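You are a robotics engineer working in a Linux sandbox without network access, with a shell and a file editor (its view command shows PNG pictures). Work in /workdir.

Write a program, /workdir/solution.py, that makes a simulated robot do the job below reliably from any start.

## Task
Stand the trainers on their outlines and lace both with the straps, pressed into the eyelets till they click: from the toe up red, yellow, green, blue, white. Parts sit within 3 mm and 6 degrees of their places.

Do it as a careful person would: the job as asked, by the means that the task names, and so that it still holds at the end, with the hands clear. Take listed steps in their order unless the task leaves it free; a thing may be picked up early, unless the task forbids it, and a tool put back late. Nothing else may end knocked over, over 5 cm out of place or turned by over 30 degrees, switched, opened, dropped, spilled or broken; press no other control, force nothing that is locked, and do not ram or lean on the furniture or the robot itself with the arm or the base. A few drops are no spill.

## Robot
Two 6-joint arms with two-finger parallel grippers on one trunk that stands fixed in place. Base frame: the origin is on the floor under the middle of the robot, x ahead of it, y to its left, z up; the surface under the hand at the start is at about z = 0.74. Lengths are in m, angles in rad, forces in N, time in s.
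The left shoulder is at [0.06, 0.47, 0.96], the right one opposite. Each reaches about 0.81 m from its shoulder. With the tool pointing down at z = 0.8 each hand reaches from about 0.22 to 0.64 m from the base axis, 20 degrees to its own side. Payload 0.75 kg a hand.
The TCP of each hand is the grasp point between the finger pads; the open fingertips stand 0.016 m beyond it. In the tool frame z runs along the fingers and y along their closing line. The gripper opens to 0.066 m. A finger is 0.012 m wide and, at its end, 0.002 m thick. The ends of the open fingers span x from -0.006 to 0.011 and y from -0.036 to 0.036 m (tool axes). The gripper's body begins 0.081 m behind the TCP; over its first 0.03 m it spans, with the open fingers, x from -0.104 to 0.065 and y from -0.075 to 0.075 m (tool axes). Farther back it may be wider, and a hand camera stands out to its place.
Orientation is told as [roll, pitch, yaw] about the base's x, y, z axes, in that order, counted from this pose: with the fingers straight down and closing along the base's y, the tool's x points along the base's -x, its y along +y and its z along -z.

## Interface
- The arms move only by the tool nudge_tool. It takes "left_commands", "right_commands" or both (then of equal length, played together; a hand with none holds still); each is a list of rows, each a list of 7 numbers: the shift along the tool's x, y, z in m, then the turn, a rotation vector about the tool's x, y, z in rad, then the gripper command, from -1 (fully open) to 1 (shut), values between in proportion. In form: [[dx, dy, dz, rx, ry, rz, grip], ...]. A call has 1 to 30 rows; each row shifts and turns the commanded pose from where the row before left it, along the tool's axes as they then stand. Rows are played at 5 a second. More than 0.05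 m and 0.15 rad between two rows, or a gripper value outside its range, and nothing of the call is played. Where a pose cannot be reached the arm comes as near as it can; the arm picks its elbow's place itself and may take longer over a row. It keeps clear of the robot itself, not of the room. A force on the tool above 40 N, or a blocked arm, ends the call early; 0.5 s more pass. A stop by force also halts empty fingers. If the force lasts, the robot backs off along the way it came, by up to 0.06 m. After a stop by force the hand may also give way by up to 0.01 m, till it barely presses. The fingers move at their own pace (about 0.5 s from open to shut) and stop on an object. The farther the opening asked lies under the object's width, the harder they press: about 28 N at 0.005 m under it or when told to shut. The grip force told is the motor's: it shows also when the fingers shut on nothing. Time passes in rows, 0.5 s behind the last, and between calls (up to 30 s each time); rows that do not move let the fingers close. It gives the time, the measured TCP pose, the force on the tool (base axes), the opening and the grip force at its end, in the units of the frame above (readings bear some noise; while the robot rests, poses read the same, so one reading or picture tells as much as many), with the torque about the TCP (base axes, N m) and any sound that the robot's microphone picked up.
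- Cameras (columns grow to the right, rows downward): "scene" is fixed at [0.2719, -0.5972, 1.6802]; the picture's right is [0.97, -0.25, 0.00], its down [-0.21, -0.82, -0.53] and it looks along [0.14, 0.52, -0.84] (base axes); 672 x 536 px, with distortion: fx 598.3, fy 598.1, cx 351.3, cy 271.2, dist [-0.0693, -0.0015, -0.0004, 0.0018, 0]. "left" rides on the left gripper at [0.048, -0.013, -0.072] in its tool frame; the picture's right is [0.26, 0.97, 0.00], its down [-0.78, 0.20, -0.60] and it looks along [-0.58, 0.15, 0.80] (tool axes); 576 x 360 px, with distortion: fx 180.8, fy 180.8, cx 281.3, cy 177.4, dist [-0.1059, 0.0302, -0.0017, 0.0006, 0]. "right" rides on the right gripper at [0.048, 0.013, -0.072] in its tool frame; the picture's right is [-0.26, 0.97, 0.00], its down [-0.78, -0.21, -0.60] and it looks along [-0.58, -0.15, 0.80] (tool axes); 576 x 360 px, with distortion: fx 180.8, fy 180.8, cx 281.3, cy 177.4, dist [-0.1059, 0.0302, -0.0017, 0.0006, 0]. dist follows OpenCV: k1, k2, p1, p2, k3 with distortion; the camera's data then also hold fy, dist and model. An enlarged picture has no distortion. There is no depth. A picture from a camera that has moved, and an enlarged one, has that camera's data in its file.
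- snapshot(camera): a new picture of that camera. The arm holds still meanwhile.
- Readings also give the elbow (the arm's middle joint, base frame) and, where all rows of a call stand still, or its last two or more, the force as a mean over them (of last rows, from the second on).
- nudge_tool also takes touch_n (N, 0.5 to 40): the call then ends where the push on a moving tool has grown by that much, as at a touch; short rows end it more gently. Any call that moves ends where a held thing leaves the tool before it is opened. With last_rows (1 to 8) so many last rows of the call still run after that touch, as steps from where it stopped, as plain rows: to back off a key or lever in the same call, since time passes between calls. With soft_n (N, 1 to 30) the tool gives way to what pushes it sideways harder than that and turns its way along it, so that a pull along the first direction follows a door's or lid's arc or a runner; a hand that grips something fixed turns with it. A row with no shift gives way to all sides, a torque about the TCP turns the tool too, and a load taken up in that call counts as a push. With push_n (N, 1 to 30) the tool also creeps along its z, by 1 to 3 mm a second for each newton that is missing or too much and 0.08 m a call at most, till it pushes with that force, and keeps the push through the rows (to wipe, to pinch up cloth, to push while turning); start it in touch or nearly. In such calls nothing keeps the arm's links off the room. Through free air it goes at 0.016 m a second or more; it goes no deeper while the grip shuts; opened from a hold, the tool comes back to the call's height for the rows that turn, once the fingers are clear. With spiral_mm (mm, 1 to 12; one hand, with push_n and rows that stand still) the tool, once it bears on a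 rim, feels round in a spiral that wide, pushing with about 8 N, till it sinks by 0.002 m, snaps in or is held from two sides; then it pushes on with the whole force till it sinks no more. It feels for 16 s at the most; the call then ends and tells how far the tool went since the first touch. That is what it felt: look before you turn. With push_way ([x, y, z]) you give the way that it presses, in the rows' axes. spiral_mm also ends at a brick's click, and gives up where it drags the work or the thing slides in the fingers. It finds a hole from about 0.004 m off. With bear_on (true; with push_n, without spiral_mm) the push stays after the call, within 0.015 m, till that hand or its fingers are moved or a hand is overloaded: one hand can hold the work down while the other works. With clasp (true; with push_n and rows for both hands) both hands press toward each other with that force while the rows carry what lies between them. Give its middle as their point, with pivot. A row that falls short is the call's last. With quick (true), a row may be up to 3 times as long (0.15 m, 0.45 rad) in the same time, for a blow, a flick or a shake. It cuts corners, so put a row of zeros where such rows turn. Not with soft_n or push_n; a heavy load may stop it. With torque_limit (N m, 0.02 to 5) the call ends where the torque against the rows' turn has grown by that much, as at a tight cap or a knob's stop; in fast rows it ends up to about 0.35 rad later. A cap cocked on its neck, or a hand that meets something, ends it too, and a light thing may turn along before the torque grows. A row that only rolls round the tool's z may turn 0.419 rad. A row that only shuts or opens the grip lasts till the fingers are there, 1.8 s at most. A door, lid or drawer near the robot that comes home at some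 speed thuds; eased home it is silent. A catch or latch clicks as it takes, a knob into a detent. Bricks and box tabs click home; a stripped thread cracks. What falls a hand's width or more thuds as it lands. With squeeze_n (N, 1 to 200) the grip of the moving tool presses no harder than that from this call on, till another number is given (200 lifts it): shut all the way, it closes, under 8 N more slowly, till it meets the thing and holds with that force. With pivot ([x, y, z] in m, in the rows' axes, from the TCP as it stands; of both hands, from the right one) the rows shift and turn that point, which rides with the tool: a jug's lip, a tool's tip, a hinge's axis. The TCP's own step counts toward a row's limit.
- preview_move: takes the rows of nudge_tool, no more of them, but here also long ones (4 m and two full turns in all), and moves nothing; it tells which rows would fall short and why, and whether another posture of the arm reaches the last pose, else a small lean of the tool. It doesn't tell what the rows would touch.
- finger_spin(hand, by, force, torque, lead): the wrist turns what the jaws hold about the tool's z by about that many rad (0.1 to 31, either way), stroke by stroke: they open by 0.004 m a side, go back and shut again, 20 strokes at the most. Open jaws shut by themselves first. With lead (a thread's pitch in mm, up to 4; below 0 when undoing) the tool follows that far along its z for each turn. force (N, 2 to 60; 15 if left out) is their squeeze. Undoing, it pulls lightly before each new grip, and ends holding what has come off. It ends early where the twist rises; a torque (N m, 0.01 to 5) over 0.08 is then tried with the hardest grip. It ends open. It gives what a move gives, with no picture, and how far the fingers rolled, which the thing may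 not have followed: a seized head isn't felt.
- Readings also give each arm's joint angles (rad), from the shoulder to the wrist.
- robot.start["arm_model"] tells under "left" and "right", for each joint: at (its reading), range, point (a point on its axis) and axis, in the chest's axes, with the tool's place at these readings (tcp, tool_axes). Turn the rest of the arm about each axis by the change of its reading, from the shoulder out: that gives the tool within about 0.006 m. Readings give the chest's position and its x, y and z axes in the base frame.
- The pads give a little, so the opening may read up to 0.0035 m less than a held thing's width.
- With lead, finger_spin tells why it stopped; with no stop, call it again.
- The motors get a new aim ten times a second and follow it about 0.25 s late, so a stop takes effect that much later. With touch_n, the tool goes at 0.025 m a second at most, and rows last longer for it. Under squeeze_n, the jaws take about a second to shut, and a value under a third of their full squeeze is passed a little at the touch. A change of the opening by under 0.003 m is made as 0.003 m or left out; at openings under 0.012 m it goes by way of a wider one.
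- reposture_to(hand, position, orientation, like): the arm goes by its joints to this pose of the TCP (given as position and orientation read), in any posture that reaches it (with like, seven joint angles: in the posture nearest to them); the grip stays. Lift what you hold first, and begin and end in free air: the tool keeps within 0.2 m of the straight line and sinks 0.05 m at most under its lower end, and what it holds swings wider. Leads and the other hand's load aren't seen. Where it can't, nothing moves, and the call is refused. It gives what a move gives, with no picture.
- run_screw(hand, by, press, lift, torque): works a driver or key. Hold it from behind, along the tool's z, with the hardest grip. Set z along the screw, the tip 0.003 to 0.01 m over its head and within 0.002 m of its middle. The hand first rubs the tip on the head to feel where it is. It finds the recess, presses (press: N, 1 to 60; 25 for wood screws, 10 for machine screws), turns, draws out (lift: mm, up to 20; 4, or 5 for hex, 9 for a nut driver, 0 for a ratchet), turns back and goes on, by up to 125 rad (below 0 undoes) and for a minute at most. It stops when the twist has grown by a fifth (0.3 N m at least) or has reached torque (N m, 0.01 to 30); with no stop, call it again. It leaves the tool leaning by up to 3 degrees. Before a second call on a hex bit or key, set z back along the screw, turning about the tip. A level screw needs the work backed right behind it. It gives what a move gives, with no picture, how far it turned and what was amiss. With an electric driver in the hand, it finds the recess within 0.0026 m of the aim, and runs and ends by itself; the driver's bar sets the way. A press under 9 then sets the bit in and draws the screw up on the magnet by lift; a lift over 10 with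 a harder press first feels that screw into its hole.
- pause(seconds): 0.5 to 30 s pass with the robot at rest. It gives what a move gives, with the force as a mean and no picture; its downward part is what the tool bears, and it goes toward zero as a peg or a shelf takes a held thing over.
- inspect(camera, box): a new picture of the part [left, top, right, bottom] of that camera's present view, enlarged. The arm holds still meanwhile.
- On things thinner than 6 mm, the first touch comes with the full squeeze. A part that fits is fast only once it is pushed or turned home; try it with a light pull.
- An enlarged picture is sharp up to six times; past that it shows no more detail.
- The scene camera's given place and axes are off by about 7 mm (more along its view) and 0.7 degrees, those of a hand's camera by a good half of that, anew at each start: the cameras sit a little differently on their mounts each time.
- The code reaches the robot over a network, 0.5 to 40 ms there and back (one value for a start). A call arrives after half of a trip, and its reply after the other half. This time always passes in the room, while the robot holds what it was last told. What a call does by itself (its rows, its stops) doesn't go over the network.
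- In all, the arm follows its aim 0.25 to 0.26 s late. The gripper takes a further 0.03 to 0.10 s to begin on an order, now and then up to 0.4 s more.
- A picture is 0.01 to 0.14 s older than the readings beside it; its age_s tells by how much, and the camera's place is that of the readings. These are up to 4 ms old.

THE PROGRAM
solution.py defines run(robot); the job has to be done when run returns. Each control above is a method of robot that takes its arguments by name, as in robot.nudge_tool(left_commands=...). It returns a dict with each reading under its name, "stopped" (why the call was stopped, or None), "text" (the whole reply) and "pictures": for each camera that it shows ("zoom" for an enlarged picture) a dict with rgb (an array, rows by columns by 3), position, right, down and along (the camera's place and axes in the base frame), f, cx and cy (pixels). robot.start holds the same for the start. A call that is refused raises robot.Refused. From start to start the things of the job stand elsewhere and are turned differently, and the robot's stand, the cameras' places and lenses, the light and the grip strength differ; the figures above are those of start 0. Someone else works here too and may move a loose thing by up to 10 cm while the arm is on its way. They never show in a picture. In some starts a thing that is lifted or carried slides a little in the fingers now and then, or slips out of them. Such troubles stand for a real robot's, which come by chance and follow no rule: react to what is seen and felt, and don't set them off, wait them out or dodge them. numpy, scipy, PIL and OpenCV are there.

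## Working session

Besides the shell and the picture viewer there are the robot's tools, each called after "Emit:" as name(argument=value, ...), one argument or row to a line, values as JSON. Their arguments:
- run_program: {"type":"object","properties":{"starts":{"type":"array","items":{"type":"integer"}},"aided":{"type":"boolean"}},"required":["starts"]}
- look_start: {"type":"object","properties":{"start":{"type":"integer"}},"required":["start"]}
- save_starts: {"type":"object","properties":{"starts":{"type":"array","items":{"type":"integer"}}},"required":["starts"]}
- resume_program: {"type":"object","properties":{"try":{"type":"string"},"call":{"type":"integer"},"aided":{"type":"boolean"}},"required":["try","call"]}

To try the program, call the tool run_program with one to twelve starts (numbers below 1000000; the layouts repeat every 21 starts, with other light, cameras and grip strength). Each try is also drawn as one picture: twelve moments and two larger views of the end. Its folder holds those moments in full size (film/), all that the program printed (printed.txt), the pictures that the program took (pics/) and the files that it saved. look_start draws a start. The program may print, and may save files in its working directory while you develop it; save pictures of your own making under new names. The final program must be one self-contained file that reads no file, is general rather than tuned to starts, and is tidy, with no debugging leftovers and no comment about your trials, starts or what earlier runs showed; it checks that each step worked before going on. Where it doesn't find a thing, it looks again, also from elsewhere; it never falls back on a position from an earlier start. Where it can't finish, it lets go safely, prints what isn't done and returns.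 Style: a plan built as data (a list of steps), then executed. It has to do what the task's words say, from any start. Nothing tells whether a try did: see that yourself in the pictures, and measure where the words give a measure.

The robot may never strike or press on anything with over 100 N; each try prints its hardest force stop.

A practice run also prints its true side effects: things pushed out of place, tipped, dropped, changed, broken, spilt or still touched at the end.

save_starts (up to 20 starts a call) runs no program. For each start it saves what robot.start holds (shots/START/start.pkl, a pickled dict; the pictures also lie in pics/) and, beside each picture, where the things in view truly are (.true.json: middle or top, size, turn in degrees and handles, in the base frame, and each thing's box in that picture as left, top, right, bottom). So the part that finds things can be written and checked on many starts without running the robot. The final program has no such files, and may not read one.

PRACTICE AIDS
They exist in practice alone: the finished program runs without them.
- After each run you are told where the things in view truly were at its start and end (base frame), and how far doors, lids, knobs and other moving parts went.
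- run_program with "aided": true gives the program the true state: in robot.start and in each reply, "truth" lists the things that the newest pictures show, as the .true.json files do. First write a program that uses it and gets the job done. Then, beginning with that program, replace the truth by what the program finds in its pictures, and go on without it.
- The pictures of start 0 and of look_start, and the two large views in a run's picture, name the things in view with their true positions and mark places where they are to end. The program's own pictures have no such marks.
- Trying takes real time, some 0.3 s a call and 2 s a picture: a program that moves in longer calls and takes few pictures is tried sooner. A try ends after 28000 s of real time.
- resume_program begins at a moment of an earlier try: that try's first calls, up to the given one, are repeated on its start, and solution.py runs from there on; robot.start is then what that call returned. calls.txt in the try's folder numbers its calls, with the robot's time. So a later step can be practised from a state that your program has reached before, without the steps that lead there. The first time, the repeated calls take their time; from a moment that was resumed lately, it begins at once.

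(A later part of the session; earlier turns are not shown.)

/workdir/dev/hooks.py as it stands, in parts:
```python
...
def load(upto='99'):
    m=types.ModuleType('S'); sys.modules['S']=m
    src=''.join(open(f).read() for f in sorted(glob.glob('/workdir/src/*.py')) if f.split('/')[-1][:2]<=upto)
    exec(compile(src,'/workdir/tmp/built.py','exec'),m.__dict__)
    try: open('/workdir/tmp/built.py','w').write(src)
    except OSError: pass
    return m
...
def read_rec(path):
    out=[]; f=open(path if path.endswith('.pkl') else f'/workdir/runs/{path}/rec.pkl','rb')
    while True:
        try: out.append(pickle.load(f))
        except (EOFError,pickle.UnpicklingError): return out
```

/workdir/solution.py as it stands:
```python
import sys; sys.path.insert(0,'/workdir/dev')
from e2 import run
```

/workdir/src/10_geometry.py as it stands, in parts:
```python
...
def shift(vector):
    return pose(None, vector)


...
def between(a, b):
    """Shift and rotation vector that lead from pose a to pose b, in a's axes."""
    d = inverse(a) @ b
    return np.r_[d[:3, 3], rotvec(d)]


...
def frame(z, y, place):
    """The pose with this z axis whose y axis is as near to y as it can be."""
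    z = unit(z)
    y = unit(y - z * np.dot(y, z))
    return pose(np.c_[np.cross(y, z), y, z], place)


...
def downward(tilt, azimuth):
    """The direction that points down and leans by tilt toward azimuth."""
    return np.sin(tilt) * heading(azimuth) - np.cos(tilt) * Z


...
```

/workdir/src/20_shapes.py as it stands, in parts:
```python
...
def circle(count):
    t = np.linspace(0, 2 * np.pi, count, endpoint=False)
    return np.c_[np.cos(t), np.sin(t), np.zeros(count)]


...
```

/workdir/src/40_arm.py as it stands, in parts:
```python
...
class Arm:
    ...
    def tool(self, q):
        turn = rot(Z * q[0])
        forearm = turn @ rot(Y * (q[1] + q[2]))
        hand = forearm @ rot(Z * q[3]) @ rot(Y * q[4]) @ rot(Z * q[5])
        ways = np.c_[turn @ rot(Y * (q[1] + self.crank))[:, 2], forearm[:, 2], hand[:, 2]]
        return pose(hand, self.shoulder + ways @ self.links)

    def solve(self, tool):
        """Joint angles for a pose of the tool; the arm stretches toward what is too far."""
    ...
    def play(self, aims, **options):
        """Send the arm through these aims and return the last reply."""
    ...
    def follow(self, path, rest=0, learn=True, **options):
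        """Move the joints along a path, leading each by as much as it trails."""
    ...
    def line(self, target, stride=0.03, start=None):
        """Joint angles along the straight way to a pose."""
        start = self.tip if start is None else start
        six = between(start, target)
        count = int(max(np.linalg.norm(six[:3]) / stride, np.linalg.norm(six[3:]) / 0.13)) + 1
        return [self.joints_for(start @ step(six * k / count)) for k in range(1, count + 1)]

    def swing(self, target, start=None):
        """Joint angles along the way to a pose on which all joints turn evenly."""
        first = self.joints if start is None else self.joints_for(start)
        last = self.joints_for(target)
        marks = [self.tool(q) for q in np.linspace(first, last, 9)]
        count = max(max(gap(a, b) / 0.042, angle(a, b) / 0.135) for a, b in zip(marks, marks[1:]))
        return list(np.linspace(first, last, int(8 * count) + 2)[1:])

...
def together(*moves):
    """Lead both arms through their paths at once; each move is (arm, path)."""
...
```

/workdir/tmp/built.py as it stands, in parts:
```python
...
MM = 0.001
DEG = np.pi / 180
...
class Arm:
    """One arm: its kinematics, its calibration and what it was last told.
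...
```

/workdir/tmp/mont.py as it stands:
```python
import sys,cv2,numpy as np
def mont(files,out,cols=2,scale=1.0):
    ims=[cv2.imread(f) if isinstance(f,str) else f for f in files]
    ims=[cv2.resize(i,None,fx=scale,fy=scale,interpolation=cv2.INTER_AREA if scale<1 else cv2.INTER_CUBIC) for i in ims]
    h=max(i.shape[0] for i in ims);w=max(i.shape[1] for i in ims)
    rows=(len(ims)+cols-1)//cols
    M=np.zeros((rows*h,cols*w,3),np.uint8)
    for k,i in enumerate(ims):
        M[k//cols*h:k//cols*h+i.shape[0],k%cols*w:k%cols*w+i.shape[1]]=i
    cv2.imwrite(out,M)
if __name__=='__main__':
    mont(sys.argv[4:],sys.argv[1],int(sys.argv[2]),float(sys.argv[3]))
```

Emit:
run_program(
  starts=[0,7,12],
  aided=true,
)

```text
start 0: the program ran to its end; ended at 227 s after 213 calls; force stops 0; side effects: none; picture: runs/013_start0/film.png
truly, at the start (base frame, m): washed left trainer middle [0.566, -0.241, 0.801], turned 89.0 degrees; washed right trainer middle [0.59, 0.174, 0.801], turned 87.0 degrees; red lace strap middle [0.525, -0.363, 0.757], turned -90.0 degrees; yellow lace strap middle [0.605, -0.363, 0.757], turned -90.0 degrees; green lace strap middle [0.697, -0.355, 0.744], turned -44.0 degrees; blue lace strap middle [0.339, -0.15, 0.744], turned -175.0 degrees; white lace strap middle [0.356, -0.347, 0.744], turned 43.0 degrees; red lace strap middle [0.286, 0.176, 0.744], turned -124.0 degrees; green lace strap middle [0.307, 0.299, 0.744], turned -9.0 degrees; blue lace strap middle [0.485, 0.303, 0.757], turned -90.0 degrees; white lace strap middle [0.386, 0.144, 0.744], turned -74.0 degrees; tongue of the washed left trainer middle [0.568, -0.243, 0.828], turned to -0.0 degrees (shut 0.0, open 50.0); tongue of the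 washed right trainer middle [0.592, 0.175, 0.828], turned to -0.0 degrees (shut 0.0, open 50.0); pleated air filter middle [0.435, -0.53, 0.75], turned -90.0 degrees; cartridge cap middle [0.6, -0.457, 0.753], turned -90.0 degrees; filter grille middle [0.518, -0.53, 0.747], turned -90.0 degrees
truly, at the end (base frame, m): washed left trainer middle [0.562, -0.242, 0.801], turned 91.0 degrees; washed right trainer middle [0.597, 0.167, 0.801], turned 83.0 degrees; red lace strap middle [0.525, -0.363, 0.757], turned -90.0 degrees; yellow lace strap middle [0.605, -0.363, 0.757], turned -90.0 degrees; green lace strap middle [0.697, -0.355, 0.744], turned -44.0 degrees; blue lace strap middle [0.339, -0.15, 0.744], turned -175.0 degrees; white lace strap middle [0.356, -0.347, 0.744], turned 43.0 degrees; red lace strap middle [0.286, 0.176, 0.744], turned -124.0 degrees; yellow lace strap middle [0.735, 0.288, 0.744], turned 64.0 degrees; green lace strap middle [0.307, 0.299, 0.744], turned -9.0 degrees; blue lace strap middle [0.485, 0.303, 0.757], turned -90.0 degrees; white lace strap middle [0.386, 0.144, 0.744], turned -74.0 degrees; blue foam bottle middle [0.53, 0.415, 0.793], turned -90.0 degrees; tongue of the washed left trainer middle [0.564, -0.244, 0.828], turned to -0.0 degrees (shut 0.0, open 50.0); pleated air filter middle [0.435, -0.53, 0.75], turned -90.0 degrees; green foam bottle middle [0.53, 0.505, 0.793], turned -90.0 degrees
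truly, parts that move: tongue of the washed left trainer turns from 0 (shut) to 50 (open) degrees: -0 at the start, -0 to -0 on the way, -0 at the end; tongue of the washed right trainer turns from 0 (shut) to 50 (open) degrees: -0 at the start, -0 to -0 on the way, -0 at the end
fingers True [-0.8  1.9  2. ] [-0.1  0.   0.2]
fingers True [-4.  -3.4 -3. ] [ 0.  -0.1 -0. ]
skip
eye 0.98 [0.5919 0.1698 0.7421]
eye 0.56 [0.5858 0.1847 0.7366]
skip
[-0.   -0.43  0.43 -1.49  0.97  0.35] [0.5826 0.1725 0.7399] -3.511868277661966
board 1.00 158 [-13.8  -1.3   4.6] [ 0.6  0.3 -0.1]
board 0.97 156 [-14.1  -0.7   4.6] [ 0.2  0.2 -0.1]
board 1.00 160 [-14.1  -1.3   5.1] [ 0.2  0.1 -0.1]
pre 0.93 [ 1.3  0.1 -0.1] [-0.3 -0.5 -0.1]
pre 0.88 [ 0.5 -0.2 -0.2] [-0.1 -0.1  0. ]
in t 92.1 w 0.0225 0.1 F [-19.   10.9   4.4] [-4.6 -4.  -2.8] [ 0.6 -0.6  0.3]  
shut t 93.0 w 0.0113 28.2 F [-5.5  0.8  7.1] [-6.  -4.6 -3. ] [ 0.7 -0.9  0.3]  
shut 0.85 [-1.3  3.5 -6.3] [ 0.5  0.9 -2.1]
lift t 94.7 w 0.0 19.4 F [ 1.9 -1.1 -8.7] [-11.9  -4.7 -17.3] [ 0.8 -0.6  0.1]  
lift 0.11 [-4.6  1.7 -8.6] [-0.   3.8 -1.6]
lift t 96.6 w 0.0 19.6 F [ 4.5 -3.2 -8.3] [-25.2  -2.3 -40.4] [ 0.6 -0.3 -0.1]  
lift 0.18 [-2.4  1.4 -9.8] [-0.8  2.1 -2.4]
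lift 0.17 [ -4.3   1.1 -14. ] [-1.   2.4 -2.9]
eye 1.00 [ 0.5605 -0.2463  0.7379]
eye 0.99 [ 0.5664 -0.2516  0.737 ]
eye 1.00 [ 0.5591 -0.2395  0.7377]
eye 1.00 [ 0.5559 -0.2472  0.7371]
[ 0.   -0.13 -0.02 -0.37 -1.67 -0.65] [ 0.5723 -0.2432  0.7403] -0.7514399466979839
board 1.00 160 [ 2.3 -3.6  5.6] [-0.8  0.3 -0. ]
board 0.98 157 [ 0.9 -2.   5.3] [-0.1  0.1 -0. ]
board 1.00 160 [ 1.2 -2.4  6.1] [-0.3 -0.  -0.1]
pre 0.98 [ 0.3 -0.2  0.3] [-0.1  0.1  0.1]
pre 0.95 [ 0.1  0.1 -0.2] [ 0.1  0.1 -0. ]
in t 208.2 w 0.0223 0.1 F [-15.2  -6.5   4.1] [ 0.6 -1.3  2.1] [ 0.2  0.2 -0.2]  
shut t 209.1 w 0.0186 28.4 F [-4.4 -1.3  3.5] [-1.4 -1.2  2.4] [ 0.1 -0.3 -0.4]  
shut 0.89 [-2.2  2.1  2.1] [ 0.9  0.4 -0. ]
lift t 211.1 w 0.0184 28.1 F [ -0.1  -1.  -13.5] [ -2.2  -2.5 -10.4] [ 0.6  0.9 -0.5]  
lift 0.89 [-5.8  2.   2. ] [0.8 2.2 1.3]
lift t 213.6 w 0.0184 28.2 F [  0.9   0.5 -13.3] [-15.8  -1.  -32.5] [ 0.4  1.2 -0.5]  
lift 0.89 [-6.2  2.1  2.1] [0.9 2.4 1.4]
lift 0.13 [-4.   1.9 -2.8] [ 0.2 -0.1  2.4]

start 7: the program crashed; ended at 209 s after 199 calls; force stops 0; side effects: none; picture: runs/013_start7/film.png
truly, at the start (base frame, m): washed left trainer middle [0.571, -0.2, 0.801], turned 90.0 degrees; washed right trainer middle [0.593, 0.212, 0.801], turned 88.0 degrees; red lace strap middle [0.353, -0.072, 0.744], turned -177.0 degrees; yellow lace strap middle [0.363, -0.224, 0.744], turned -50.0 degrees; green lace strap middle [0.263, -0.179, 0.744], turned -9.0 degrees; blue lace strap middle [0.248, -0.293, 0.744], turned -173.0 degrees; white lace strap middle [0.485, -0.313, 0.757], turned -90.0 degrees; red lace strap middle [0.289, 0.396, 0.744], turned 164.0 degrees; yellow lace strap middle [0.625, 0.467, 0.744], turned 6.0 degrees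; green lace strap middle [0.737, 0.355, 0.744], turned -155.0 degrees; blue lace strap middle [0.339, 0.117, 0.744], turned 165.0 degrees; white lace strap middle [0.525, 0.353, 0.757], turned -90.0 degrees; tongue of the washed left trainer middle [0.573, -0.202, 0.828], turned to -0.0 degrees (shut 0.0, open 50.0); tongue of the washed right trainer middle [0.595, 0.214, 0.828], turned to -0.0 degrees (shut 0.0, open 50.0)
truly, at the end (base frame, m): washed left trainer middle [0.518, -0.198, 0.801], turned 91.0 degrees; washed right trainer middle [0.592, 0.212, 0.801], turned 87.0 degrees; red lace strap middle [0.353, -0.072, 0.744], turned -177.0 degrees; yellow lace strap middle [0.363, -0.224, 0.744], turned -50.0 degrees; green lace strap middle [0.263, -0.179, 0.744], turned -9.0 degrees; blue lace strap middle [0.248, -0.293, 0.744], turned -173.0 degrees; white lace strap middle [0.485, -0.313, 0.757], turned -90.0 degrees; red lace strap middle [0.289, 0.396, 0.744], turned 164.0 degrees; yellow lace strap middle [0.625, 0.467, 0.744], turned 6.0 degrees; green lace strap middle [0.737, 0.355, 0.744], turned -155.0 degrees; blue lace strap middle [0.339, 0.117, 0.744], turned 165.0 degrees; white lace strap middle [0.525, 0.353, 0.757], turned -90.0 degrees; tongue of the washed left trainer middle [0.52, -0.2, 0.828], turned to -0.0 degrees (shut 0.0, open 50.0); cartridge cap middle [0.6, -0.407, 0.753], turned -90.0 degrees; scent cartridge middle [0.685, -0.41, 0.765], turned -90.0 degrees; filter grille middle [0.518, -0.48, 0.747], turned -90.0 degrees
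truly, parts that move: tongue of the washed left trainer turns from 0 (shut) to 50 (open) degrees: -0 at the start, -0 to -0 on the way, -0 at the end; tongue of the washed right trainer turns from 0 (shut) to 50 (open) degrees: -0 at the start, -0 to -0 on the way, -0 at the end
fingers True [ 3.1  0.5 -4.8] [-0.2  0.   0.1]
fingers True [ 4.8 -0.8 10.2] [-0.  -0.1  0.2]
eye 1.00 [0.5962 0.2207 0.7369]
eye 0.99 [0.5972 0.2076 0.7435]
eye 0.56 [0.5989 0.2147 0.7397]
eye 1.00 [0.5994 0.2241 0.7413]
[ 0.   -0.05 -0.31 -2.96  0.45  2.72] [0.5877 0.2029 0.7401] -3.5966324543600834
board 0.99 158 [-12.   -7.5   4.8] [ 0.9  0.1 -1. ]
board 0.98 157 [-12.6  -8.6   4.4] [ 0.2  0.  -1. ]
board 1.00 160 [-12.1  -8.2   4.7] [ 0.5 -0.1 -0.9]
pre 0.97 [0.6 0.3 0.3] [ 0.1 -0.4 -0. ]
pre 0.93 [ 0.1  0.5 -0.3] [0.1 0.1 0.1]
in t 99.6 w 0.022 0.2 F [-13.9   7.8   3. ] [-0.  -0.5  0.4] [-0.  -0.   0.1]  
shut t 100.5 w 0.0182 32.9 F [-14.4   6.9   2.7] [-1.1  1.   1.2] [-0.2 -0.1  0.1]  
shut 0.88 [-0.9 -1.4  0.2] [-0.4  0.2 -0.9]
lift t 102.4 w 0.0182 32.6 F [  2.1  -0.5 -12. ] [ -4.    0.3 -10.6] [-0.4  0.7  0.2]  
lift 0.87 [-2.2 -1.5  0.2] [-0.4  0.9 -1.2]
lift t 104.7 w 0.0182 32.8 F [  2.3  -2.  -13.1] [-16.9   0.8 -32.4] [-0.2  1.2  0.3]  
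lift 0.87 [-2.7 -1.5  0.2] [-0.4  1.2 -1.3]
lift 0.31 [-9.1  7.9 -1.9] [5.3 5.  0.9]
no eyelets
no eyelets
eye 1.00 [ 0.5276 -0.1997  0.7446]
eye 0.55 [ 0.5443 -0.1952  0.7548]
[ 0.   -0.14  0.42 -0.69  1.71  0.34] [ 0.5118 -0.203   0.7399] 1.3217133663826457
board 1.00 143 [-12.6  -3.    5.1] [-0.2  0.7  0.8]
board 0.97 156 [-14.2  -2.2   3.3] [-0.1  0.8  0.7]
board 1.00 160 [-14.2  -0.4   4.9] [0.1 0.8 1. ]
Traceback (most recent call last):
  File "/workdir/dev/e2.py", line 38, in run
    p=a.look(c,0.06); shoe=Fit(p,E,'white',find_eyelets(p,E,TABLE,c),spread(10,2),1.0*MM).pose
                           ~~~^^^^^^^^^^^^^^^^^^^^^^^^^^^^^^^^^^^^^^^^^^^^^^^^^^^^^^^^^^^
  File "/workdir/tmp/built.py", line 349, in __init__
    first = reach * picture.pixels_per_metre(carry(guess, shape.points.mean(0)))
                                             ~~~~~^^^^^^^^^^^^^^^^^^^^^^^^^^^^^
  File "/workdir/tmp/built.py", line 67, in carry
    return np.asarray(points) @ m[:3, :3].T + m[:3, 3]
                                ~^^^^^^^^
TypeError: 'NoneType' object is not subscriptable

start 12: the program ran to its end; ended at 222 s after 213 calls; force stops 0; side effects: none; picture: runs/013_start12/film.png
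truly, at the start (base frame, m): washed left trainer middle [0.445, -0.228, 0.801], turned 89.0 degrees; washed right trainer middle [0.596, 0.17, 0.801], turned 88.0 degrees; red lace strap middle [0.667, -0.349, 0.744], turned -110.0 degrees; yellow lace strap middle [0.328, -0.353, 0.744], turned 84.0 degrees; green lace strap middle [0.322, -0.022, 0.744], turned 117.0 degrees; blue lace strap middle [0.573, -0.32, 0.757], turned -23.0 degrees; white lace strap middle [0.681, -0.203, 0.744], turned -100.0 degrees; red lace strap middle [0.565, 0.303, 0.757], turned -90.0 degrees; yellow lace strap middle [0.697, 0.283, 0.744], turned 114.0 degrees; green lace strap middle [0.316, 0.133, 0.744], turned 74.0 degrees; blue lace strap middle [0.485, 0.303, 0.757], turned -90.0 degrees; white lace strap middle [0.602, 0.416, 0.744], turned 37.0 degrees; tongue of the washed left trainer middle [0.447, -0.23, 0.828], turned to -0.0 degrees (shut 0.0, open 50.0); tongue of the washed right trainer middle [0.597, 0.171, 0.828], turned to -0.0 degrees (shut 0.0, open 50.0); pleated air filter middle [0.435, -0.53, 0.75], turned -90.0 degrees; filter grille middle [0.518, -0.53, 0.747], turned -90.0 degrees
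truly, at the end (base frame, m): washed left trainer middle [0.431, -0.21, 0.808], turned 99.0 degrees; washed right trainer middle [0.598, 0.161, 0.801], turned 87.0 degrees; red lace strap middle [0.667, -0.349, 0.744], turned -110.0 degrees; yellow lace strap middle [0.328, -0.353, 0.744], turned 84.0 degrees; green lace strap middle [0.322, -0.022, 0.744], turned 117.0 degrees; blue lace strap middle [0.573, -0.32, 0.757], turned -23.0 degrees; white lace strap middle [0.681, -0.203, 0.744], turned -100.0 degrees; red lace strap middle [0.565, 0.303, 0.757], turned -90.0 degrees; yellow lace strap middle [0.697, 0.283, 0.744], turned 114.0 degrees; green lace strap middle [0.316, 0.133, 0.744], turned 74.0 degrees; blue lace strap middle [0.485, 0.303, 0.757], turned -90.0 degrees; white lace strap middle [0.602, 0.416, 0.744], turned 37.0 degrees; tongue of the washed left trainer middle [0.433, -0.215, 0.834], turned to -0.0 degrees (shut 0.0, open 50.0); blue foam bottle middle [0.53, 0.415, 0.793], turned -90.0 degrees; pleated air filter middle [0.435, -0.53, 0.75], turned -90.0 degrees; green foam bottle middle [0.53, 0.505, 0.793], turned -90.0 degrees
truly, parts that move: tongue of the washed left trainer turns from 0 (shut) to 50 (open) degrees: -0 at the start, -0 to -0 on the way, -0 at the end; tongue of the washed right trainer turns from 0 (shut) to 50 (open) degrees: -0 at the start, -0 to -0 on the way, -0 at the end
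fingers True [-1.2 -2.  -3.6] [ 0.  -0.   0.4]
fingers False [0. 0. 0.] [0. 0. 0.]
skip
eye 0.97 [0.6014 0.167  0.7448]
eye 0.56 [0.6041 0.1748 0.7365]
skip
[ 0.   -0.5   0.1  -5.11  0.33 -0.21] [0.5836 0.1527 0.7399] -4.426211675413199
board 0.98 133 [-21.2 -17.6   7.6] [-0.  -0.1 -2.8]
board 1.00 125 [-22.2 -19.3   5.4] [-0.2  0.2 -2.8]
board 1.00 141 [-22.4 -20.7   7.3] [-0.4 -0.1 -2.9]
pre 0.93 [ 0.9  1.4 -0.5] [ 0.2 -0.3  0.2]
pre 0.85 [0.3 0.3 0. ] [0.1 0.  0.1]
in t 91.0 w 0.0226 0.1 F [-19.6  12.7   2.8] [-3.1 -2.8 -0.8] [ 0.4 -0.3  0.2]  
shut t 91.9 w 0.0178 23.6 F [-6.7  3.7  4.4] [-3.5 -2.5 -0.7] [ 0.4 -0.4  0.2]  
shut 0.87 [-0.5 -0.2 -2.2] [ 0.1  0.4 -0.5]
lift t 94.1 w 0.0 16.1 F [-1.4  3.  -0.8] [-14.3  -2.  -17.6] [ 0.5 -0.3 -0. ] stopped in row 5 (left hand): the held thing left the tool; the commanded pose is now the measured one 
lift 0.22 [-0.5 -2.1 -3.4] [-0.4  1.  -0.5]
lift t 95.9 w 0.0 16.3 F [-3.   2.3 -9.4] [-26.4  -2.1 -41.8] [ 0.2 -0.8  0.4]  
lift 0.13 [-2.  -3.3 -3.6] [-1.1  2.2 -2.3]
lift 0.14 [-5.6 -1.1 -5.6] [-1.1  2.6 -3. ]
eye 0.99 [ 0.4413 -0.2244  0.741 ]
eye 0.99 [ 0.4384 -0.2324  0.7375]
eye 1.00 [ 0.4465 -0.2277  0.7473]
eye 1.00 [ 0.4361 -0.221   0.7394]
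[-0.   -0.23  0.26 -1.99  0.23  0.34] [ 0.445  -0.2371  0.7411] -2.0375472633508873
board 1.00 160 [-3.2 -8.7  8.1] [-0.8  0.5 -0.6]
board 0.97 156 [-3.8 -8.6  7.3] [-0.1  0.5 -0.7]
board 1.00 160 [-2.9 -8.3  7.8] [-0.5  0.3 -0.6]
pre 0.98 [-0.2  0.1 -0. ] [ 0.2 -0.   0. ]
pre 0.96 [0.3 0.2 0.1] [0.  0.1 0.1]
in t 204.0 w 0.0222 0.1 F [-11.4  -7.4   4.1] [ 0.4 -0.1  0.1] [ 0.  -0.   0.2]  
shut t 204.9 w 0.0174 23.6 F [-8.4 -5.2  5.9] [-1.  -0.1  0.6] [ 0.  -0.4  0.2]  
shut 0.88 [-1.6  0.5 -0.1] [0.5 0.3 0.4]
lift t 206.8 w 0.0166 24.5 F [  0.2  -2.1 -14.2] [ -4.5  -4.1 -12.8] [ 1.   0.6 -0.2]  
lift 0.89 [-5.7  2.8  0.5] [2.  2.3 2.4]
lift t 209.1 w 0.0166 24.6 F [  1.   -0.1 -13. ] [-15.8  -2.6 -35.1] [ 0.8  1.1 -0.4]  
lift 0.88 [-6.2  2.9  0.5] [2.1 2.5 2.5]
lift 0.83 [-7.1  2.8  0.6] [2.  2.9 2.6]
```

```bash
cd /workdir; ls -la --time-style=full-iso runs/013_*/o001* runs/013_*/printed.txt | cut -c40-
```

```text
28 07:21:12.762130835 +0000 runs/013_start0/o001_eye.jpg
28 07:28:57.470401888 +0000 runs/013_start0/printed.txt
28 07:21:13.588331025 +0000 runs/013_start12/o001_eye.jpg
28 07:28:50.134401635 +0000 runs/013_start12/printed.txt
28 07:21:14.196019987 +0000 runs/013_start7/o001_eye.jpg
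28 07:28:38.142401222 +0000 runs/013_start7/printed.txt
```

```bash
cd /workdir && ls runs/013_start0 | tr '\n' ' '; python tmp/mont.py tmp/m.jpg 4 0.66 runs/013_start0/o00[267]*.jpg runs/013_start0/o008*.jpg runs/013_start0/o01[5]*.jpg runs/013_start0/o02[0-4]*.jpg runs/013_start7/o01[23]*.jpg
```

```text
calls.txt film film.png fric_left.npy fric_right.npy o001_eye.jpg o002_eye.jpg o003_board.jpg o004_board.jpg o005_board.jpg o006_pre.jpg o007_pre.jpg o008_shut.jpg o009_lift.jpg o010_lift.jpg o011_lift.jpg o012_eye.jpg o013_eye.jpg o014_eye.jpg o015_eye.jpg o016_board.jpg o017_board.jpg o018_board.jpg o019_pre.jpg o020_pre.jpg o021_shut.jpg o022_lift.jpg o023_lift.jpg o024_lift.jpg pics printed.txt rec.pkl solution.py views.pkl 
```

View /workdir/tmp/m.jpg

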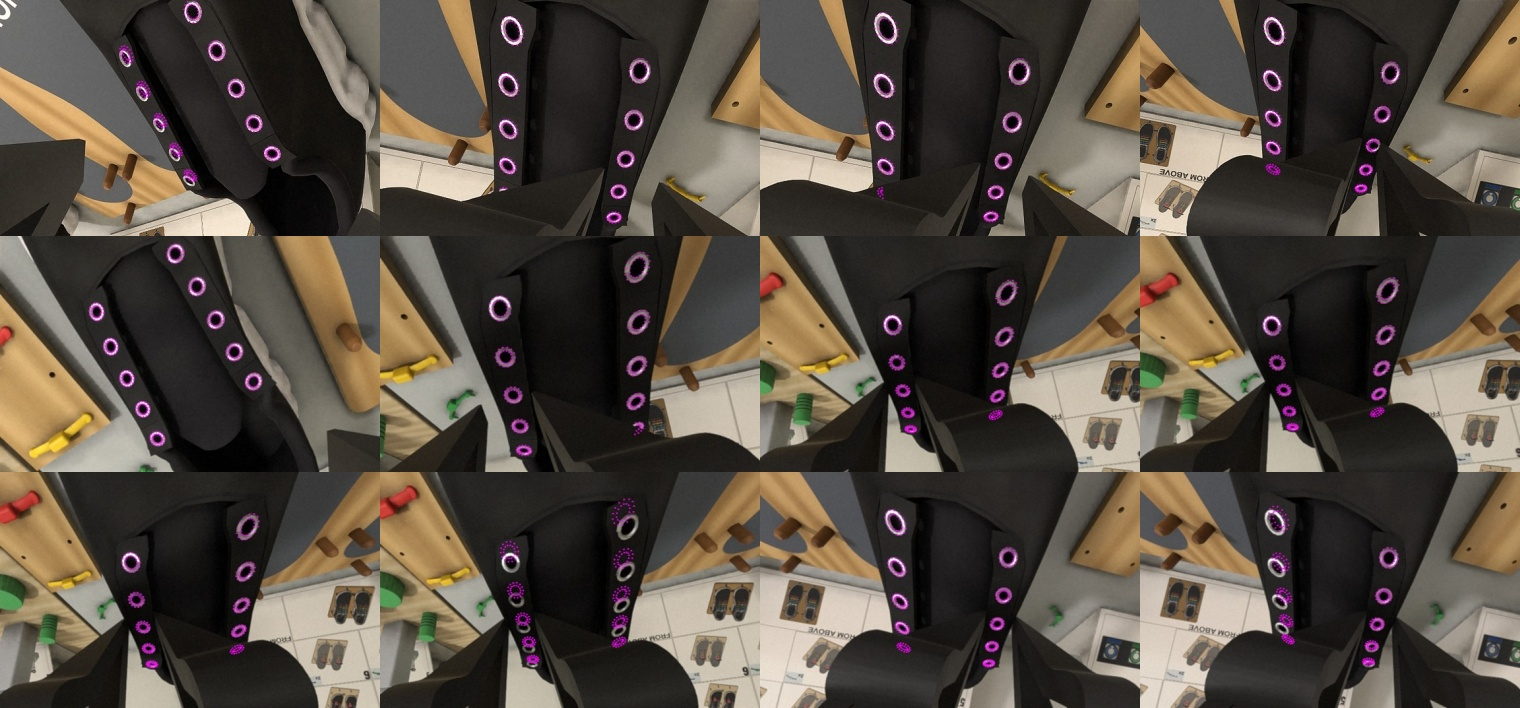

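```bash
cd /workdir && cat > tmp/f1.py <<'E'
import sys; sys.path.insert(0,'/workdir/dev')
from hooks import *
S=load(); globals().update({k:v for k,v in S.__dict__.items() if not k.startswith('__')})
import matplotlib; matplotlib.use('Agg'); import matplotlib.pyplot as plt
class R: start=pickle.load(open('shots/0/start.pkl','rb'))
fig,ax=plt.subplots(4,6,figsize=(19,10))
for k,(run,nm) in enumerate([(0,'left'),(0,'right'),(7,'left'),(12,'right')]):
    J=np.load(f'runs/013_start{run}/fric_{nm}.npy'); a=Arm(R,nm); aim=J[:,0]; q=J[:,[1,3,5]]; W=J[:,6]
    def jac(q):
        T=a.tool(q); return np.array([np.r_[(a.tool(q+d)[:3,3]-T[:3,3]),T[:3,:3]@between(T,a.tool(q+d))[3:]] for d in np.eye(6)*1e-5]).T/1e-5
    tau=np.array([-jac(x).T@w for x,w in zip(q[:,2],W)]); lag=aim-q[:,2]
    print(run,nm,q[0,0].round(2),'kp',[np.polyfit(lag[:,j],tau[:,j],1).round(2).tolist() for j in range(6)])
    for j in range(6):
        mv=(q[1:,2,j]-q[:-1,2,j])*1e3
        for t,c in enumerate('rgb'): ax[k,j].plot(mv,(aim[1:,j]-q[1:,t,j])*1e3,c+'.')
        ax[k,j].grid()
plt.tight_layout(); plt.savefig('tmp/m.png',dpi=75)
E
python tmp/f1.py
```

```text
Traceback (most recent call last):
  File "/workdir/tmp/f1.py", line 4, in <module>
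    import matplotlib; matplotlib.use('Agg'); import matplotlib.pyplot as plt
    ^^^^^^^^^^^^^^^^^
ModuleNotFoundError: No module named 'matplotlib'
```

View /workdir/tmp/m.png

```text
The path /workdir/tmp/m.png does not exist. Please provide a valid path.
```

```bash
cd /workdir && cat >> dev/hooks.py <<'E'
def plot(series,size=(260,200),title=''):
    """series: list of (x,y,bgr)"""
    im=np.full((size[1],size[0],3),255,np.uint8); xs=np.concatenate([s[0] for s in series]); ys=np.concatenate([s[1] for s in series])
    fx=lambda x:(10+(np.array(x)-xs.min())/(np.ptp(xs)+1e-9)*(size[0]-20)).astype(int); fy=lambda y:(size[1]-15-(np.array(y)-ys.min())/(np.ptp(ys)+1e-9)*(size[1]-35)).astype(int)
    cv2.line(im,(int(fx(0)),0),(int(fx(0)),999),(200,)*3); cv2.line(im,(0,int(fy(0))),(999,int(fy(0))),(200,)*3)
    for x,y,c in series:
        for u,v in zip(fx(x),fy(y)): cv2.circle(im,(int(u),int(v)),2,c,-1)
    cv2.putText(im,f'{title} y {ys.min():.1f}..{ys.max():.1f}',(2,11),0,.38,(0,0,0)); cv2.putText(im,f'x {xs.min():.1f}..{xs.max():.1f}',(2,size[1]-3),0,.38,(0,0,0)); cv2.rectangle(im,(0,0),(size[0]-1,size[1]-1),(0,0,0))
    return im
sys.path.insert(0,'/workdir/tmp')
from mont import mont
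E
sed -i '/matplotlib/d;s/^fig,ax=.*/ims=[]/;/ax\[k,j\].grid/d;s/^plt.tight.*/mont(ims,"tmp\/m.png",6,1)/' tmp/f1.py && sed -i "s/        for t,c in enumerate('rgb').*/        ims.append(plot([(mv,(aim[1:,j]-q[1:,t,j])*1e3,c) for t,c in enumerate([(0,0,255),(0,200,0),(255,0,0)])],title=f'j{j}'))/" tmp/f1.py && python tmp/f1.py
```

```text
0 left [-0.92  0.81  1.04  1.01  0.87 -1.41] kp [[114.97, 0.49], [94.88, 0.17], [78.23, -0.1], [24.54, -0.05], [83.65, 0.21], [1.15, 0.01]]
0 right [ 0.84  0.64  1.37 -1.08  0.78  1.54] kp [[104.68, -0.03], [119.73, 0.77], [63.1, 0.04], [45.77, -0.29], [80.85, 0.24], [3.2, -0.0]]
7 left [-0.86  0.65  1.33  1.12  0.77 -1.56] kp [[177.59, 0.05], [137.39, 0.79], [257.4, -0.64], [-34.8, 0.55], [37.96, 0.16], [-2.19, 0.0]]
12 right [ 0.84  0.64  1.35 -1.04  0.76  1.52] kp [[83.65, -0.16], [125.35, 2.5], [178.71, 0.45], [0.67, -0.01], [118.01, -0.03], [-1.74, -0.02]]
```

View /workdir/tmp/m.png

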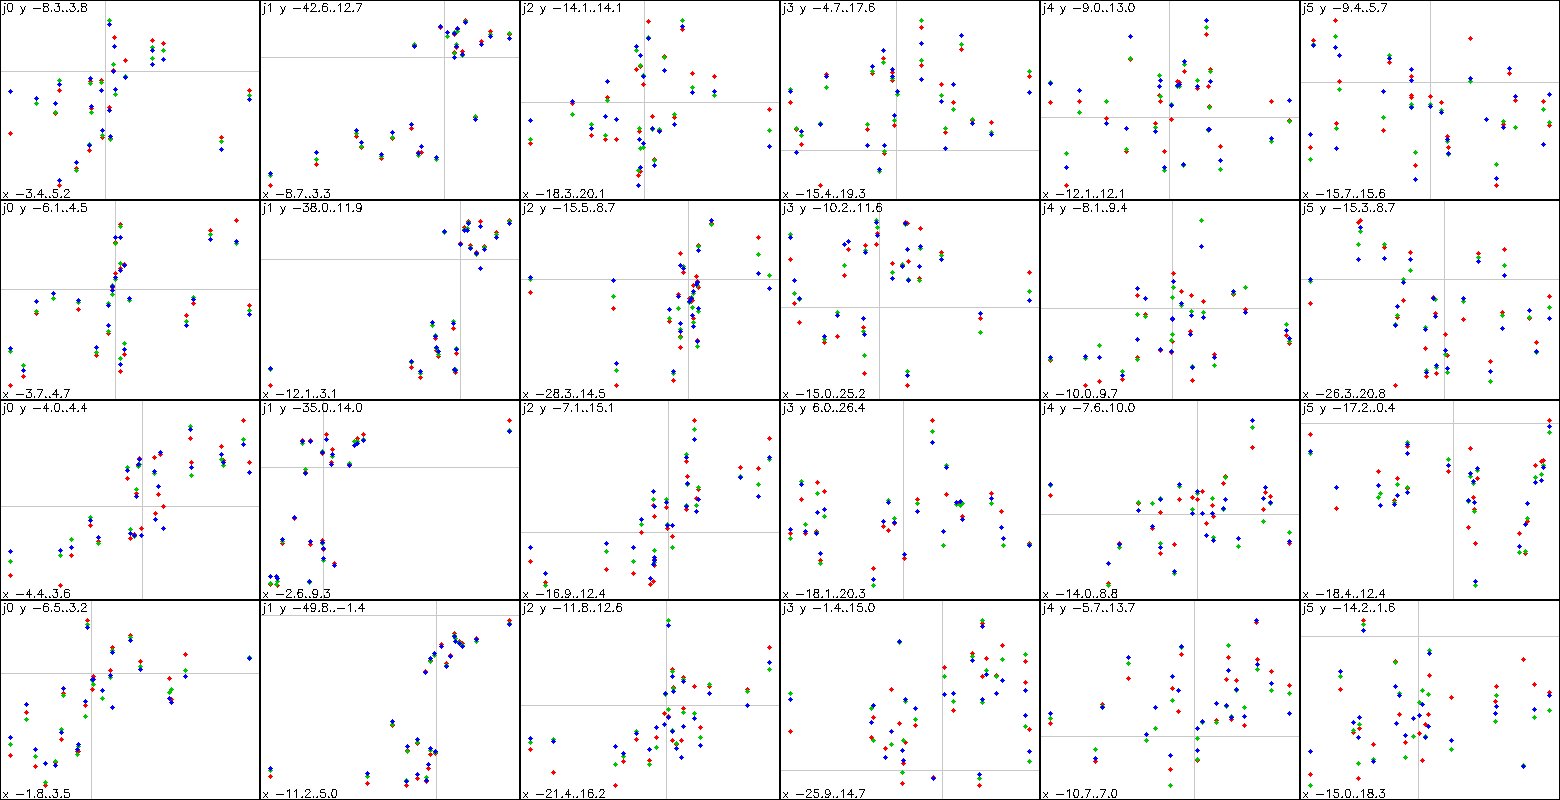

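```bash
cd /workdir && cat > tmp/f2.py <<'E'
import sys; sys.path.insert(0,'/workdir/dev')
from hooks import *
S=load(); globals().update({k:v for k,v in S.__dict__.items() if not k.startswith('__')})
class R: start=pickle.load(open('shots/0/start.pkl','rb'))
rec=read_rec('013_start0'); P=[i for i,r in enumerate(rec) if r[0]=='pause' and r[1]['seconds']==.5]
nm='right'; J=np.load(f'runs/013_start0/fric_{nm}.npy'); a=Arm(R,nm); aim=J[:,0]; q=J[:,[1,3,5]]; W=J[:,6]
def jac(q):
    T=a.tool(q); return np.array([np.r_[(a.tool(q+d)[:3,3]-T[:3,3]),T[:3,:3]@between(T,a.tool(q+d))[3:]] for d in np.eye(6)*1e-5]).T/1e-5
tau=np.array([-jac(x).T@w for x,w in zip(q[:,2],W)])
jr=np.array([np.array(rec[i][2][nm+'_joint angles'])[[0,1,3,4,5,6]] for i in P[49::2]])
print(((jr-q[:,2])*1e3).std(0),((jr-q[:,2])*1e3).mean(0)); q0=jr.mean(0)
np.set_printoptions(precision=1)
for k in range(24): print(*[f'{(aim[k,j]-q0[j])*1e3:6.1f}{(jr[k,j]-q0[j])*1e3:5.0f}{tau[k,j]:6.2f} |' for j in range(6)])
print(rec[P[50]-1][1]); print(rec[P[50]-1][2]['text'])
E
python tmp/f2.py
```

```text
[0.4838 0.7497 1.1546 1.181  1.1024 1.2429] [ 0.2094 -0.1245 -0.1507  1.5571  0.259  -1.7767]
  -6.2   -6 -1.77 |    3.3   13  0.79 |    2.6   10  3.26 |   10.9    1  0.63 |   -7.5  -11  1.82 |   -8.5    2 -0.03 |
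  -2.5   -2 -0.87 |  -32.3    1 -3.13 |    1.2   10  0.64 |    7.9   -1 -0.10 |   -1.2    1  1.58 |    1.2   13 -0.08 |
   1.2    3 -1.27 |  -27.4   -1 -1.48 |    9.3   10  1.26 |   -7.4  -15  0.05 |  -10.1   -2  1.53 |    2.3   11 -0.05 |
   2.6    3 -0.23 |  -21.5   -1 -1.12 |    5.0   10 -0.36 |   -5.9  -15 -0.26 |   -9.2   -4  0.15 |    5.3   13 -0.07 |
  -0.9    3 -1.44 |  -29.9   -3 -3.34 |    7.7   10 -0.50 |    9.1   10 -0.30 |   -0.2    1  1.49 |  -10.8  -13  0.06 |
   0.4    3  0.35 |   11.4    1  1.61 |    5.7   10 -0.10 |   10.6    4 -0.07 |   -0.7    1 -0.71 |    4.4    8 -0.08 |
  -5.7   -1  0.24 |  -33.7   -3 -4.32 |  -14.1   -4 -2.53 |   -1.9    3 -0.89 |   -4.3    1  0.13 |    3.1    4 -0.11 |
  -1.8   -1  0.76 |    8.6   -3  0.98 |  -18.1   -4 -1.51 |   12.0    4 -0.17 |   -1.1    1 -1.63 |   -7.9   -3  0.08 |
  -0.7   -1  0.43 |    9.1   -1  2.79 |    8.5   10  2.32 |   -6.3   -8  0.65 |    4.8    1  0.34 |    3.2    8 -0.04 |
  -5.5   -1 -2.11 |  -20.7   -1 -0.18 |    7.4   12  3.10 |    5.6   -4  0.51 |    0.7    1  2.45 |   -6.6    6 -0.04 |
  -0.6    1  1.52 |    2.5   -1  1.08 |    2.6   10 -1.45 |   -0.5   -6 -0.36 |    2.8    3 -1.43 |   -7.1    4 -0.14 |
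  -5.7   -2  0.67 |    8.4    1  1.44 |    7.2   10 -0.63 |    7.1   -1  0.10 |   -8.6   -2 -1.33 |   -5.6    1  0.10 |
  -0.1   -1  1.88 |    2.5    1 -0.06 |  -17.6  -18 -3.06 |   -5.3    4 -0.61 |   -5.3   -1 -1.95 |   -7.1  -17 -0.02 |
  -4.0   -4 -3.68 |  -33.1   -1 -1.92 |  -17.2  -14  3.33 |    7.2   -1  0.32 |    1.3   -1  3.27 |   -7.0    2 -0.09 |
  -2.4   -4 -0.45 |  -24.7   -1 -2.04 |  -15.4  -16 -0.23 |   -7.5   -1 -0.27 |  -10.5   -6  0.42 |  -10.4  -17 -0.07 |
   3.6    1  0.40 |    6.3   -1  2.92 |   -1.6   -4  2.24 |    8.2    6  0.77 |   -6.0   -8  0.07 |   -1.0   -5  0.05 |
   4.1    1  1.62 |    6.7    1  1.71 |  -10.3   -4 -0.59 |   12.0    6  0.12 |    1.0   -6 -1.03 |   -6.4   -3  0.05 |
   0.6    1  0.77 |    4.6    1  1.07 |    0.3   -6 -0.89 |   -6.4   -3 -0.24 |    0.9    5 -0.85 |    5.7    1 -0.06 |
  -2.4   -1 -0.01 |    4.7    3  1.98 |    8.8    0  0.80 |    5.9    3  0.36 |    5.6    6  0.02 |    4.0    6  0.07 |
   1.8   -1 -0.40 |  -27.7    1 -2.90 |   -2.3    0 -1.29 |    8.3    4 -0.47 |    5.5    6  0.48 |   -6.3   -5 -0.01 |
   4.9    1  0.40 |   -1.4    1  0.69 |    1.2    0  0.58 |   -7.7   -8  0.27 |   -0.2    6 -0.24 |  -10.9  -13  0.00 |
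  -2.7    1  1.42 |   10.5    3  0.82 |   -8.8   -2 -2.70 |    7.9    1 -0.47 |    0.7    6 -2.18 |    1.8    6  0.06 |
   1.8    1  0.04 |  -32.3    1 -3.71 |  -15.7  -16 -2.53 |   -6.6   -4 -0.84 |  -10.1   -4 -0.45 |    2.7   -1 -0.07 |
  -1.0   -1 -0.68 |  -35.1   -1 -4.41 |  -15.0  -18 -2.69 |   10.5   13 -0.82 |    2.0    1  0.41 |   -9.0  -15  0.04 |
{'right_commands': [[-0.017477343217914942, 0.001181503558139424, -0.013709102959254066, -0.013588603559282644, -0.025387392048531042, 0.0283268948911443, -1.0]]}
t: 137.7
left_position: [0.2584, 0.3029, 0.9721]
left_orientation: [-0.008, -0.049, -0.003]
left_contact_force: [4.2, -3.8, -1.7]
left_moment: [0.01, -0.04, 0.02]
left_gripper_width: 0.0655
left_finger_force: 0.0
left_joint angles: [0.719, -0.309, 0.0, 2.192, -0.026, 1.216, 0.724]
left_elbow: [0.034, 0.493, 1.2641]
right_position: [0.5499, -0.1068, 0.9229]
right_orientation: [-0.021, -0.929, -0.031]
right_contact_force: [8.0, 7.7, -6.3]
right_moment: [0.13, 0.11, 0.04]
right_gripper_width: 0.066
right_finger_force: 0.2
right_joint angles: [0.845, 0.63, 0.0, 1.37, -1.075, 0.794, 1.546]
right_elbow: [0.2089, -0.3021, 1.167]
right joints allow a turn about the tool's z of: [1.396, -4.538]
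chest position: [-0.0001, 0.0001, 0.96]
chest axes: [[1.0, 0.0, 0.0], [0.0, 1.0, 0.0], [0.0, 0.0, 1.0]]
```

```bash
cd /workdir && cat > tmp/f3.py <<'E'
import sys; sys.path.insert(0,'/workdir/dev')
from hooks import *
np.set_printoptions(precision=2)
for run,nm in[(0,'right'),(0,'left'),(12,'right'),(7,'right')]:
    J=np.load(f'runs/013_start{run}/fric_{nm}.npy'); aim=J[:,0]*1e3; q=J[:,[1,3,5]].mean(1)*1e3
    e=(q-aim)[1:]; one=np.ones((23,1)); print(run,nm,'std',e.std(0))
    for tag,A in[('aim',aim[1:]),('jump',np.diff(aim,axis=0)),('lag',aim[1:]-q[:-1])]:
        A=np.c_[A-A.mean(0),one]; c=np.linalg.lstsq(A,e,rcond=None)[0]; print(' ',tag,'res',(e-A@c).std(0),'j5',c[:6,5],'j3',c[:6,3])
E
python tmp/f3.py
```

```text
0 right std [ 2.66 18.18  5.37  5.57  3.65  6.28]
  aim res [1.35 1.29 4.79 3.91 2.42 4.98] j5 [-0.62 -0.05  0.3   0.17  0.03  0.08] j3 [ 0.1   0.03 -0.28 -0.45  0.19 -0.09]
  jump res [ 1.85 10.97  4.5   4.36  2.36  5.97] j5 [ 0.11 -0.05  0.08  0.18 -0.17  0.09] j3 [-0.29  0.03 -0.1  -0.35  0.23 -0.15]
  lag res [1.2  1.65 3.66 4.49 2.34 5.89] j5 [-0.28 -0.02  0.07  0.13  0.   -0.06] j3 [-0.07  0.   -0.09 -0.34  0.12 -0.05]
0 left std [ 2.95 18.69  6.91  4.91  4.84  3.39]
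  aim res [1.42 2.17 3.88 3.56 3.99 3.11] j5 [ 0.02 -0.06  0.06  0.07 -0.16  0.04] j3 [-0.07  0.07 -0.12 -0.5   0.29 -0.1 ]
  jump res [ 2.37 12.13  5.93  3.23  4.02  3.14] j5 [-0.12 -0.04  0.01  0.   -0.04  0.  ] j3 [ 0.1   0.06 -0.01 -0.31  0.13 -0.12]
  lag res [1.28 1.05 3.19 3.3  3.08 3.17] j5 [-0.12 -0.04  0.02  0.05 -0.07  0.02] j3 [ 0.09  0.06  0.   -0.35  0.08 -0.17]
12 right std [ 2.43 17.14  5.25  4.07  4.18  3.1 ]
  aim res [1.08 1.36 4.27 2.94 3.53 2.33] j5 [-0.22 -0.09  0.08 -0.05  0.11 -0.14] j3 [ 0.35  0.04  0.02 -0.22 -0.23  0.02]
  jump res [1.36 9.63 3.69 3.01 2.79 2.73] j5 [ 0.1  -0.03  0.06  0.03 -0.01 -0.13] j3 [ 0.06  0.03 -0.01 -0.17 -0.13 -0.  ]
  lag res [0.58 1.64 2.76 2.86 2.4  2.45] j5 [-0.16 -0.07  0.04  0.01  0.05 -0.1 ] j3 [ 0.34  0.04  0.02 -0.19 -0.11 -0.06]
7 right std [ 2.16 18.46  6.54  4.98  3.6   5.25]
  aim res [1.32 1.75 3.62 3.85 2.63 4.23] j5 [ 0.26  0.11 -0.09 -0.02  0.39  0.  ] j3 [-0.12 -0.09  0.03 -0.17 -0.31 -0.11]
  jump res [ 0.94 11.73  5.47  4.16  3.07  4.81] j5 [-0.34  0.08  0.05 -0.06  0.12 -0.08] j3 [ 0.4  -0.06 -0.07 -0.07 -0.05 -0.04]
  lag res [0.7  0.99 3.02 3.55 2.76 4.12] j5 [-0.18  0.14  0.03 -0.03  0.16 -0.16] j3 [ 0.32 -0.11 -0.07 -0.09 -0.14  0.05]
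```

```bash
cd /workdir && sed -i 's/W=J\[:,6\]/W=J[:,[2,4,6]].mean(1)*[1,1,1,-1,-1,-1]/; /^print(rec/d' tmp/f2.py && python tmp/f2.py
```

```text
[0.4838 0.7497 1.1546 1.181  1.1024 1.2429] [ 0.2094 -0.1245 -0.1507  1.5571  0.259  -1.7767]
  -6.2   -6 -2.37 |    3.3   13  1.18 |    2.6   10  3.80 |   10.9    1  0.84 |   -7.5  -11  2.53 |   -8.5    2  0.04 |
  -2.5   -2 -1.10 |  -32.3    1 -3.18 |    1.2   10  0.61 |    7.9   -1  0.08 |   -1.2    1  1.82 |    1.2   13  0.08 |
   1.2    3 -1.09 |  -27.4   -1 -1.74 |    9.3   10  1.19 |   -7.4  -15  0.27 |  -10.1   -2  1.60 |    2.3   11  0.05 |
   2.6    3 -0.15 |  -21.5   -1 -1.20 |    5.0   10 -0.35 |   -5.9  -15 -0.04 |   -9.2   -4  0.38 |    5.3   13  0.05 |
  -0.9    3 -0.40 |  -29.9   -3 -3.22 |    7.7   10 -0.49 |    9.1   10 -0.34 |   -0.2    1  0.67 |  -10.8  -13 -0.06 |
   0.4    3  0.41 |   11.4    1  2.03 |    5.7   10  0.20 |   10.6    4  0.28 |   -0.7    1 -0.74 |    4.4    8  0.09 |
  -5.7   -1 -0.07 |  -33.7   -3 -5.08 |  -14.1   -4 -3.22 |   -1.9    3 -0.84 |   -4.3    1 -0.14 |    3.1    4  0.12 |
  -1.8   -1  0.95 |    8.6   -3  1.10 |  -18.1   -4 -1.61 |   12.0    4 -0.40 |   -1.1    1 -1.41 |   -7.9   -3 -0.07 |
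  -0.7   -1  0.01 |    9.1   -1  3.03 |    8.5   10  2.61 |   -6.3   -8  0.88 |    4.8    1  0.33 |    3.2    8  0.06 |
  -5.5   -1 -1.85 |  -20.7   -1 -0.40 |    7.4   12  3.15 |    5.6   -4  0.73 |    0.7    1  2.29 |   -6.6    6  0.06 |
  -0.6    1  2.17 |    2.5   -1  0.40 |    2.6   10 -2.13 |   -0.5   -6 -0.15 |    2.8    3 -2.04 |   -7.1    4  0.12 |
  -5.7   -2 -0.12 |    8.4    1  2.06 |    7.2   10  0.20 |    7.1   -1 -0.07 |   -8.6   -2 -0.31 |   -5.6    1 -0.11 |
  -0.1   -1  2.93 |    2.5    1 -0.73 |  -17.6  -18 -4.08 |   -5.3    4 -0.77 |   -5.3   -1 -3.09 |   -7.1  -17  0.01 |
  -4.0   -4 -3.94 |  -33.1   -1 -1.42 |  -17.2  -14  3.95 |    7.2   -1  0.69 |    1.3   -1  3.92 |   -7.0    2  0.08 |
  -2.4   -4 -1.17 |  -24.7   -1 -1.64 |  -15.4  -16 -0.12 |   -7.5   -1 -0.11 |  -10.5   -6  1.06 |  -10.4  -17  0.06 |
   3.6    1 -0.16 |    6.3   -1  3.44 |   -1.6   -4  2.88 |    8.2    6  0.74 |   -6.0   -8  0.62 |   -1.0   -5 -0.05 |
   4.1    1  2.45 |    6.7    1  0.80 |  -10.3   -4 -1.40 |   12.0    6 -0.09 |    1.0   -6 -1.92 |   -6.4   -3 -0.01 |
   0.6    1  1.41 |    4.6    1  1.05 |    0.3   -6 -0.94 |   -6.4   -3  0.07 |    0.9    5 -1.52 |    5.7    1  0.08 |
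  -2.4   -1  0.67 |    4.7    3  1.55 |    8.8    0  0.49 |    5.9    3  0.14 |    5.6    6 -0.69 |    4.0    6 -0.08 |
   1.8   -1  0.19 |  -27.7    1 -3.32 |   -2.3    0 -1.80 |    8.3    4 -0.52 |    5.5    6  0.01 |   -6.3   -5  0.02 |
   4.9    1 -0.43 |   -1.4    1  1.17 |    1.2    0  1.16 |   -7.7   -8  0.30 |   -0.2    6  0.60 |  -10.9  -13  0.04 |
  -2.7    1  1.66 |   10.5    3  0.65 |   -8.8   -2 -3.15 |    7.9    1 -0.73 |    0.7    6 -2.49 |    1.8    6 -0.07 |
   1.8    1 -0.79 |  -32.3    1 -3.36 |  -15.7  -16 -2.36 |   -6.6   -4 -0.70 |  -10.1   -4  0.27 |    2.7   -1  0.06 |
  -1.0   -1  0.45 |  -35.1   -1 -5.19 |  -15.0  -18 -3.63 |   10.5   13 -1.10 |    2.0    1 -0.65 |   -9.0  -15 -0.04 |
```

```bash
cd /workdir && cat > dev/e3.py <<'E'
import sys; sys.path.insert(0,'/workdir/dev')
from hooks import *
S=load(); globals().update({k:v for k,v in S.__dict__.items() if not k.startswith('__')})
def run(robot):
    arms=[Arm(robot,'left'),Arm(robot,'right')]
    together(*[(a,a.swing(frame(-Z,Y,[0.25,a.side*0.3,0.95]))) for a in arms]); a=arms[0]
    T=frame(downward(54*DEG,0),Y,[0.58,0.04,0.92]); a.follow(a.swing(T),2); q0=a.aim.copy(); T=a.tool(q0); L=[]
    def go(tag,q,rest=0):
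        a.play([q]*(1+rest)); L.append((tag,a.aim.copy(),a.joints.copy(),np.array(a.reply['left_joint angles']),np.r_[a.force,a.reply['left_moment']]))
    for j,s,n in[(5,4,6),(2,5,8),(1,6,10),(0,2,6)]:
        for k in list(range(1,n+1))+list(range(n-1,-1,-1)): go(f'j{j}',q0+np.eye(6)[j]*s*k*1e-3)
    for k in list(range(1,13))+list(range(11,-1,-1)): go('z',a.solve(shift(np.array([.3,0,-1])*2.5*k*MM)@T))
    pickle.dump((q0,L),open('steps.pkl','wb'))
E
printf "import sys; sys.path.insert(0,'/workdir/dev')\nfrom e3 import run\n" > solution.py
```

```text
(no output)
```

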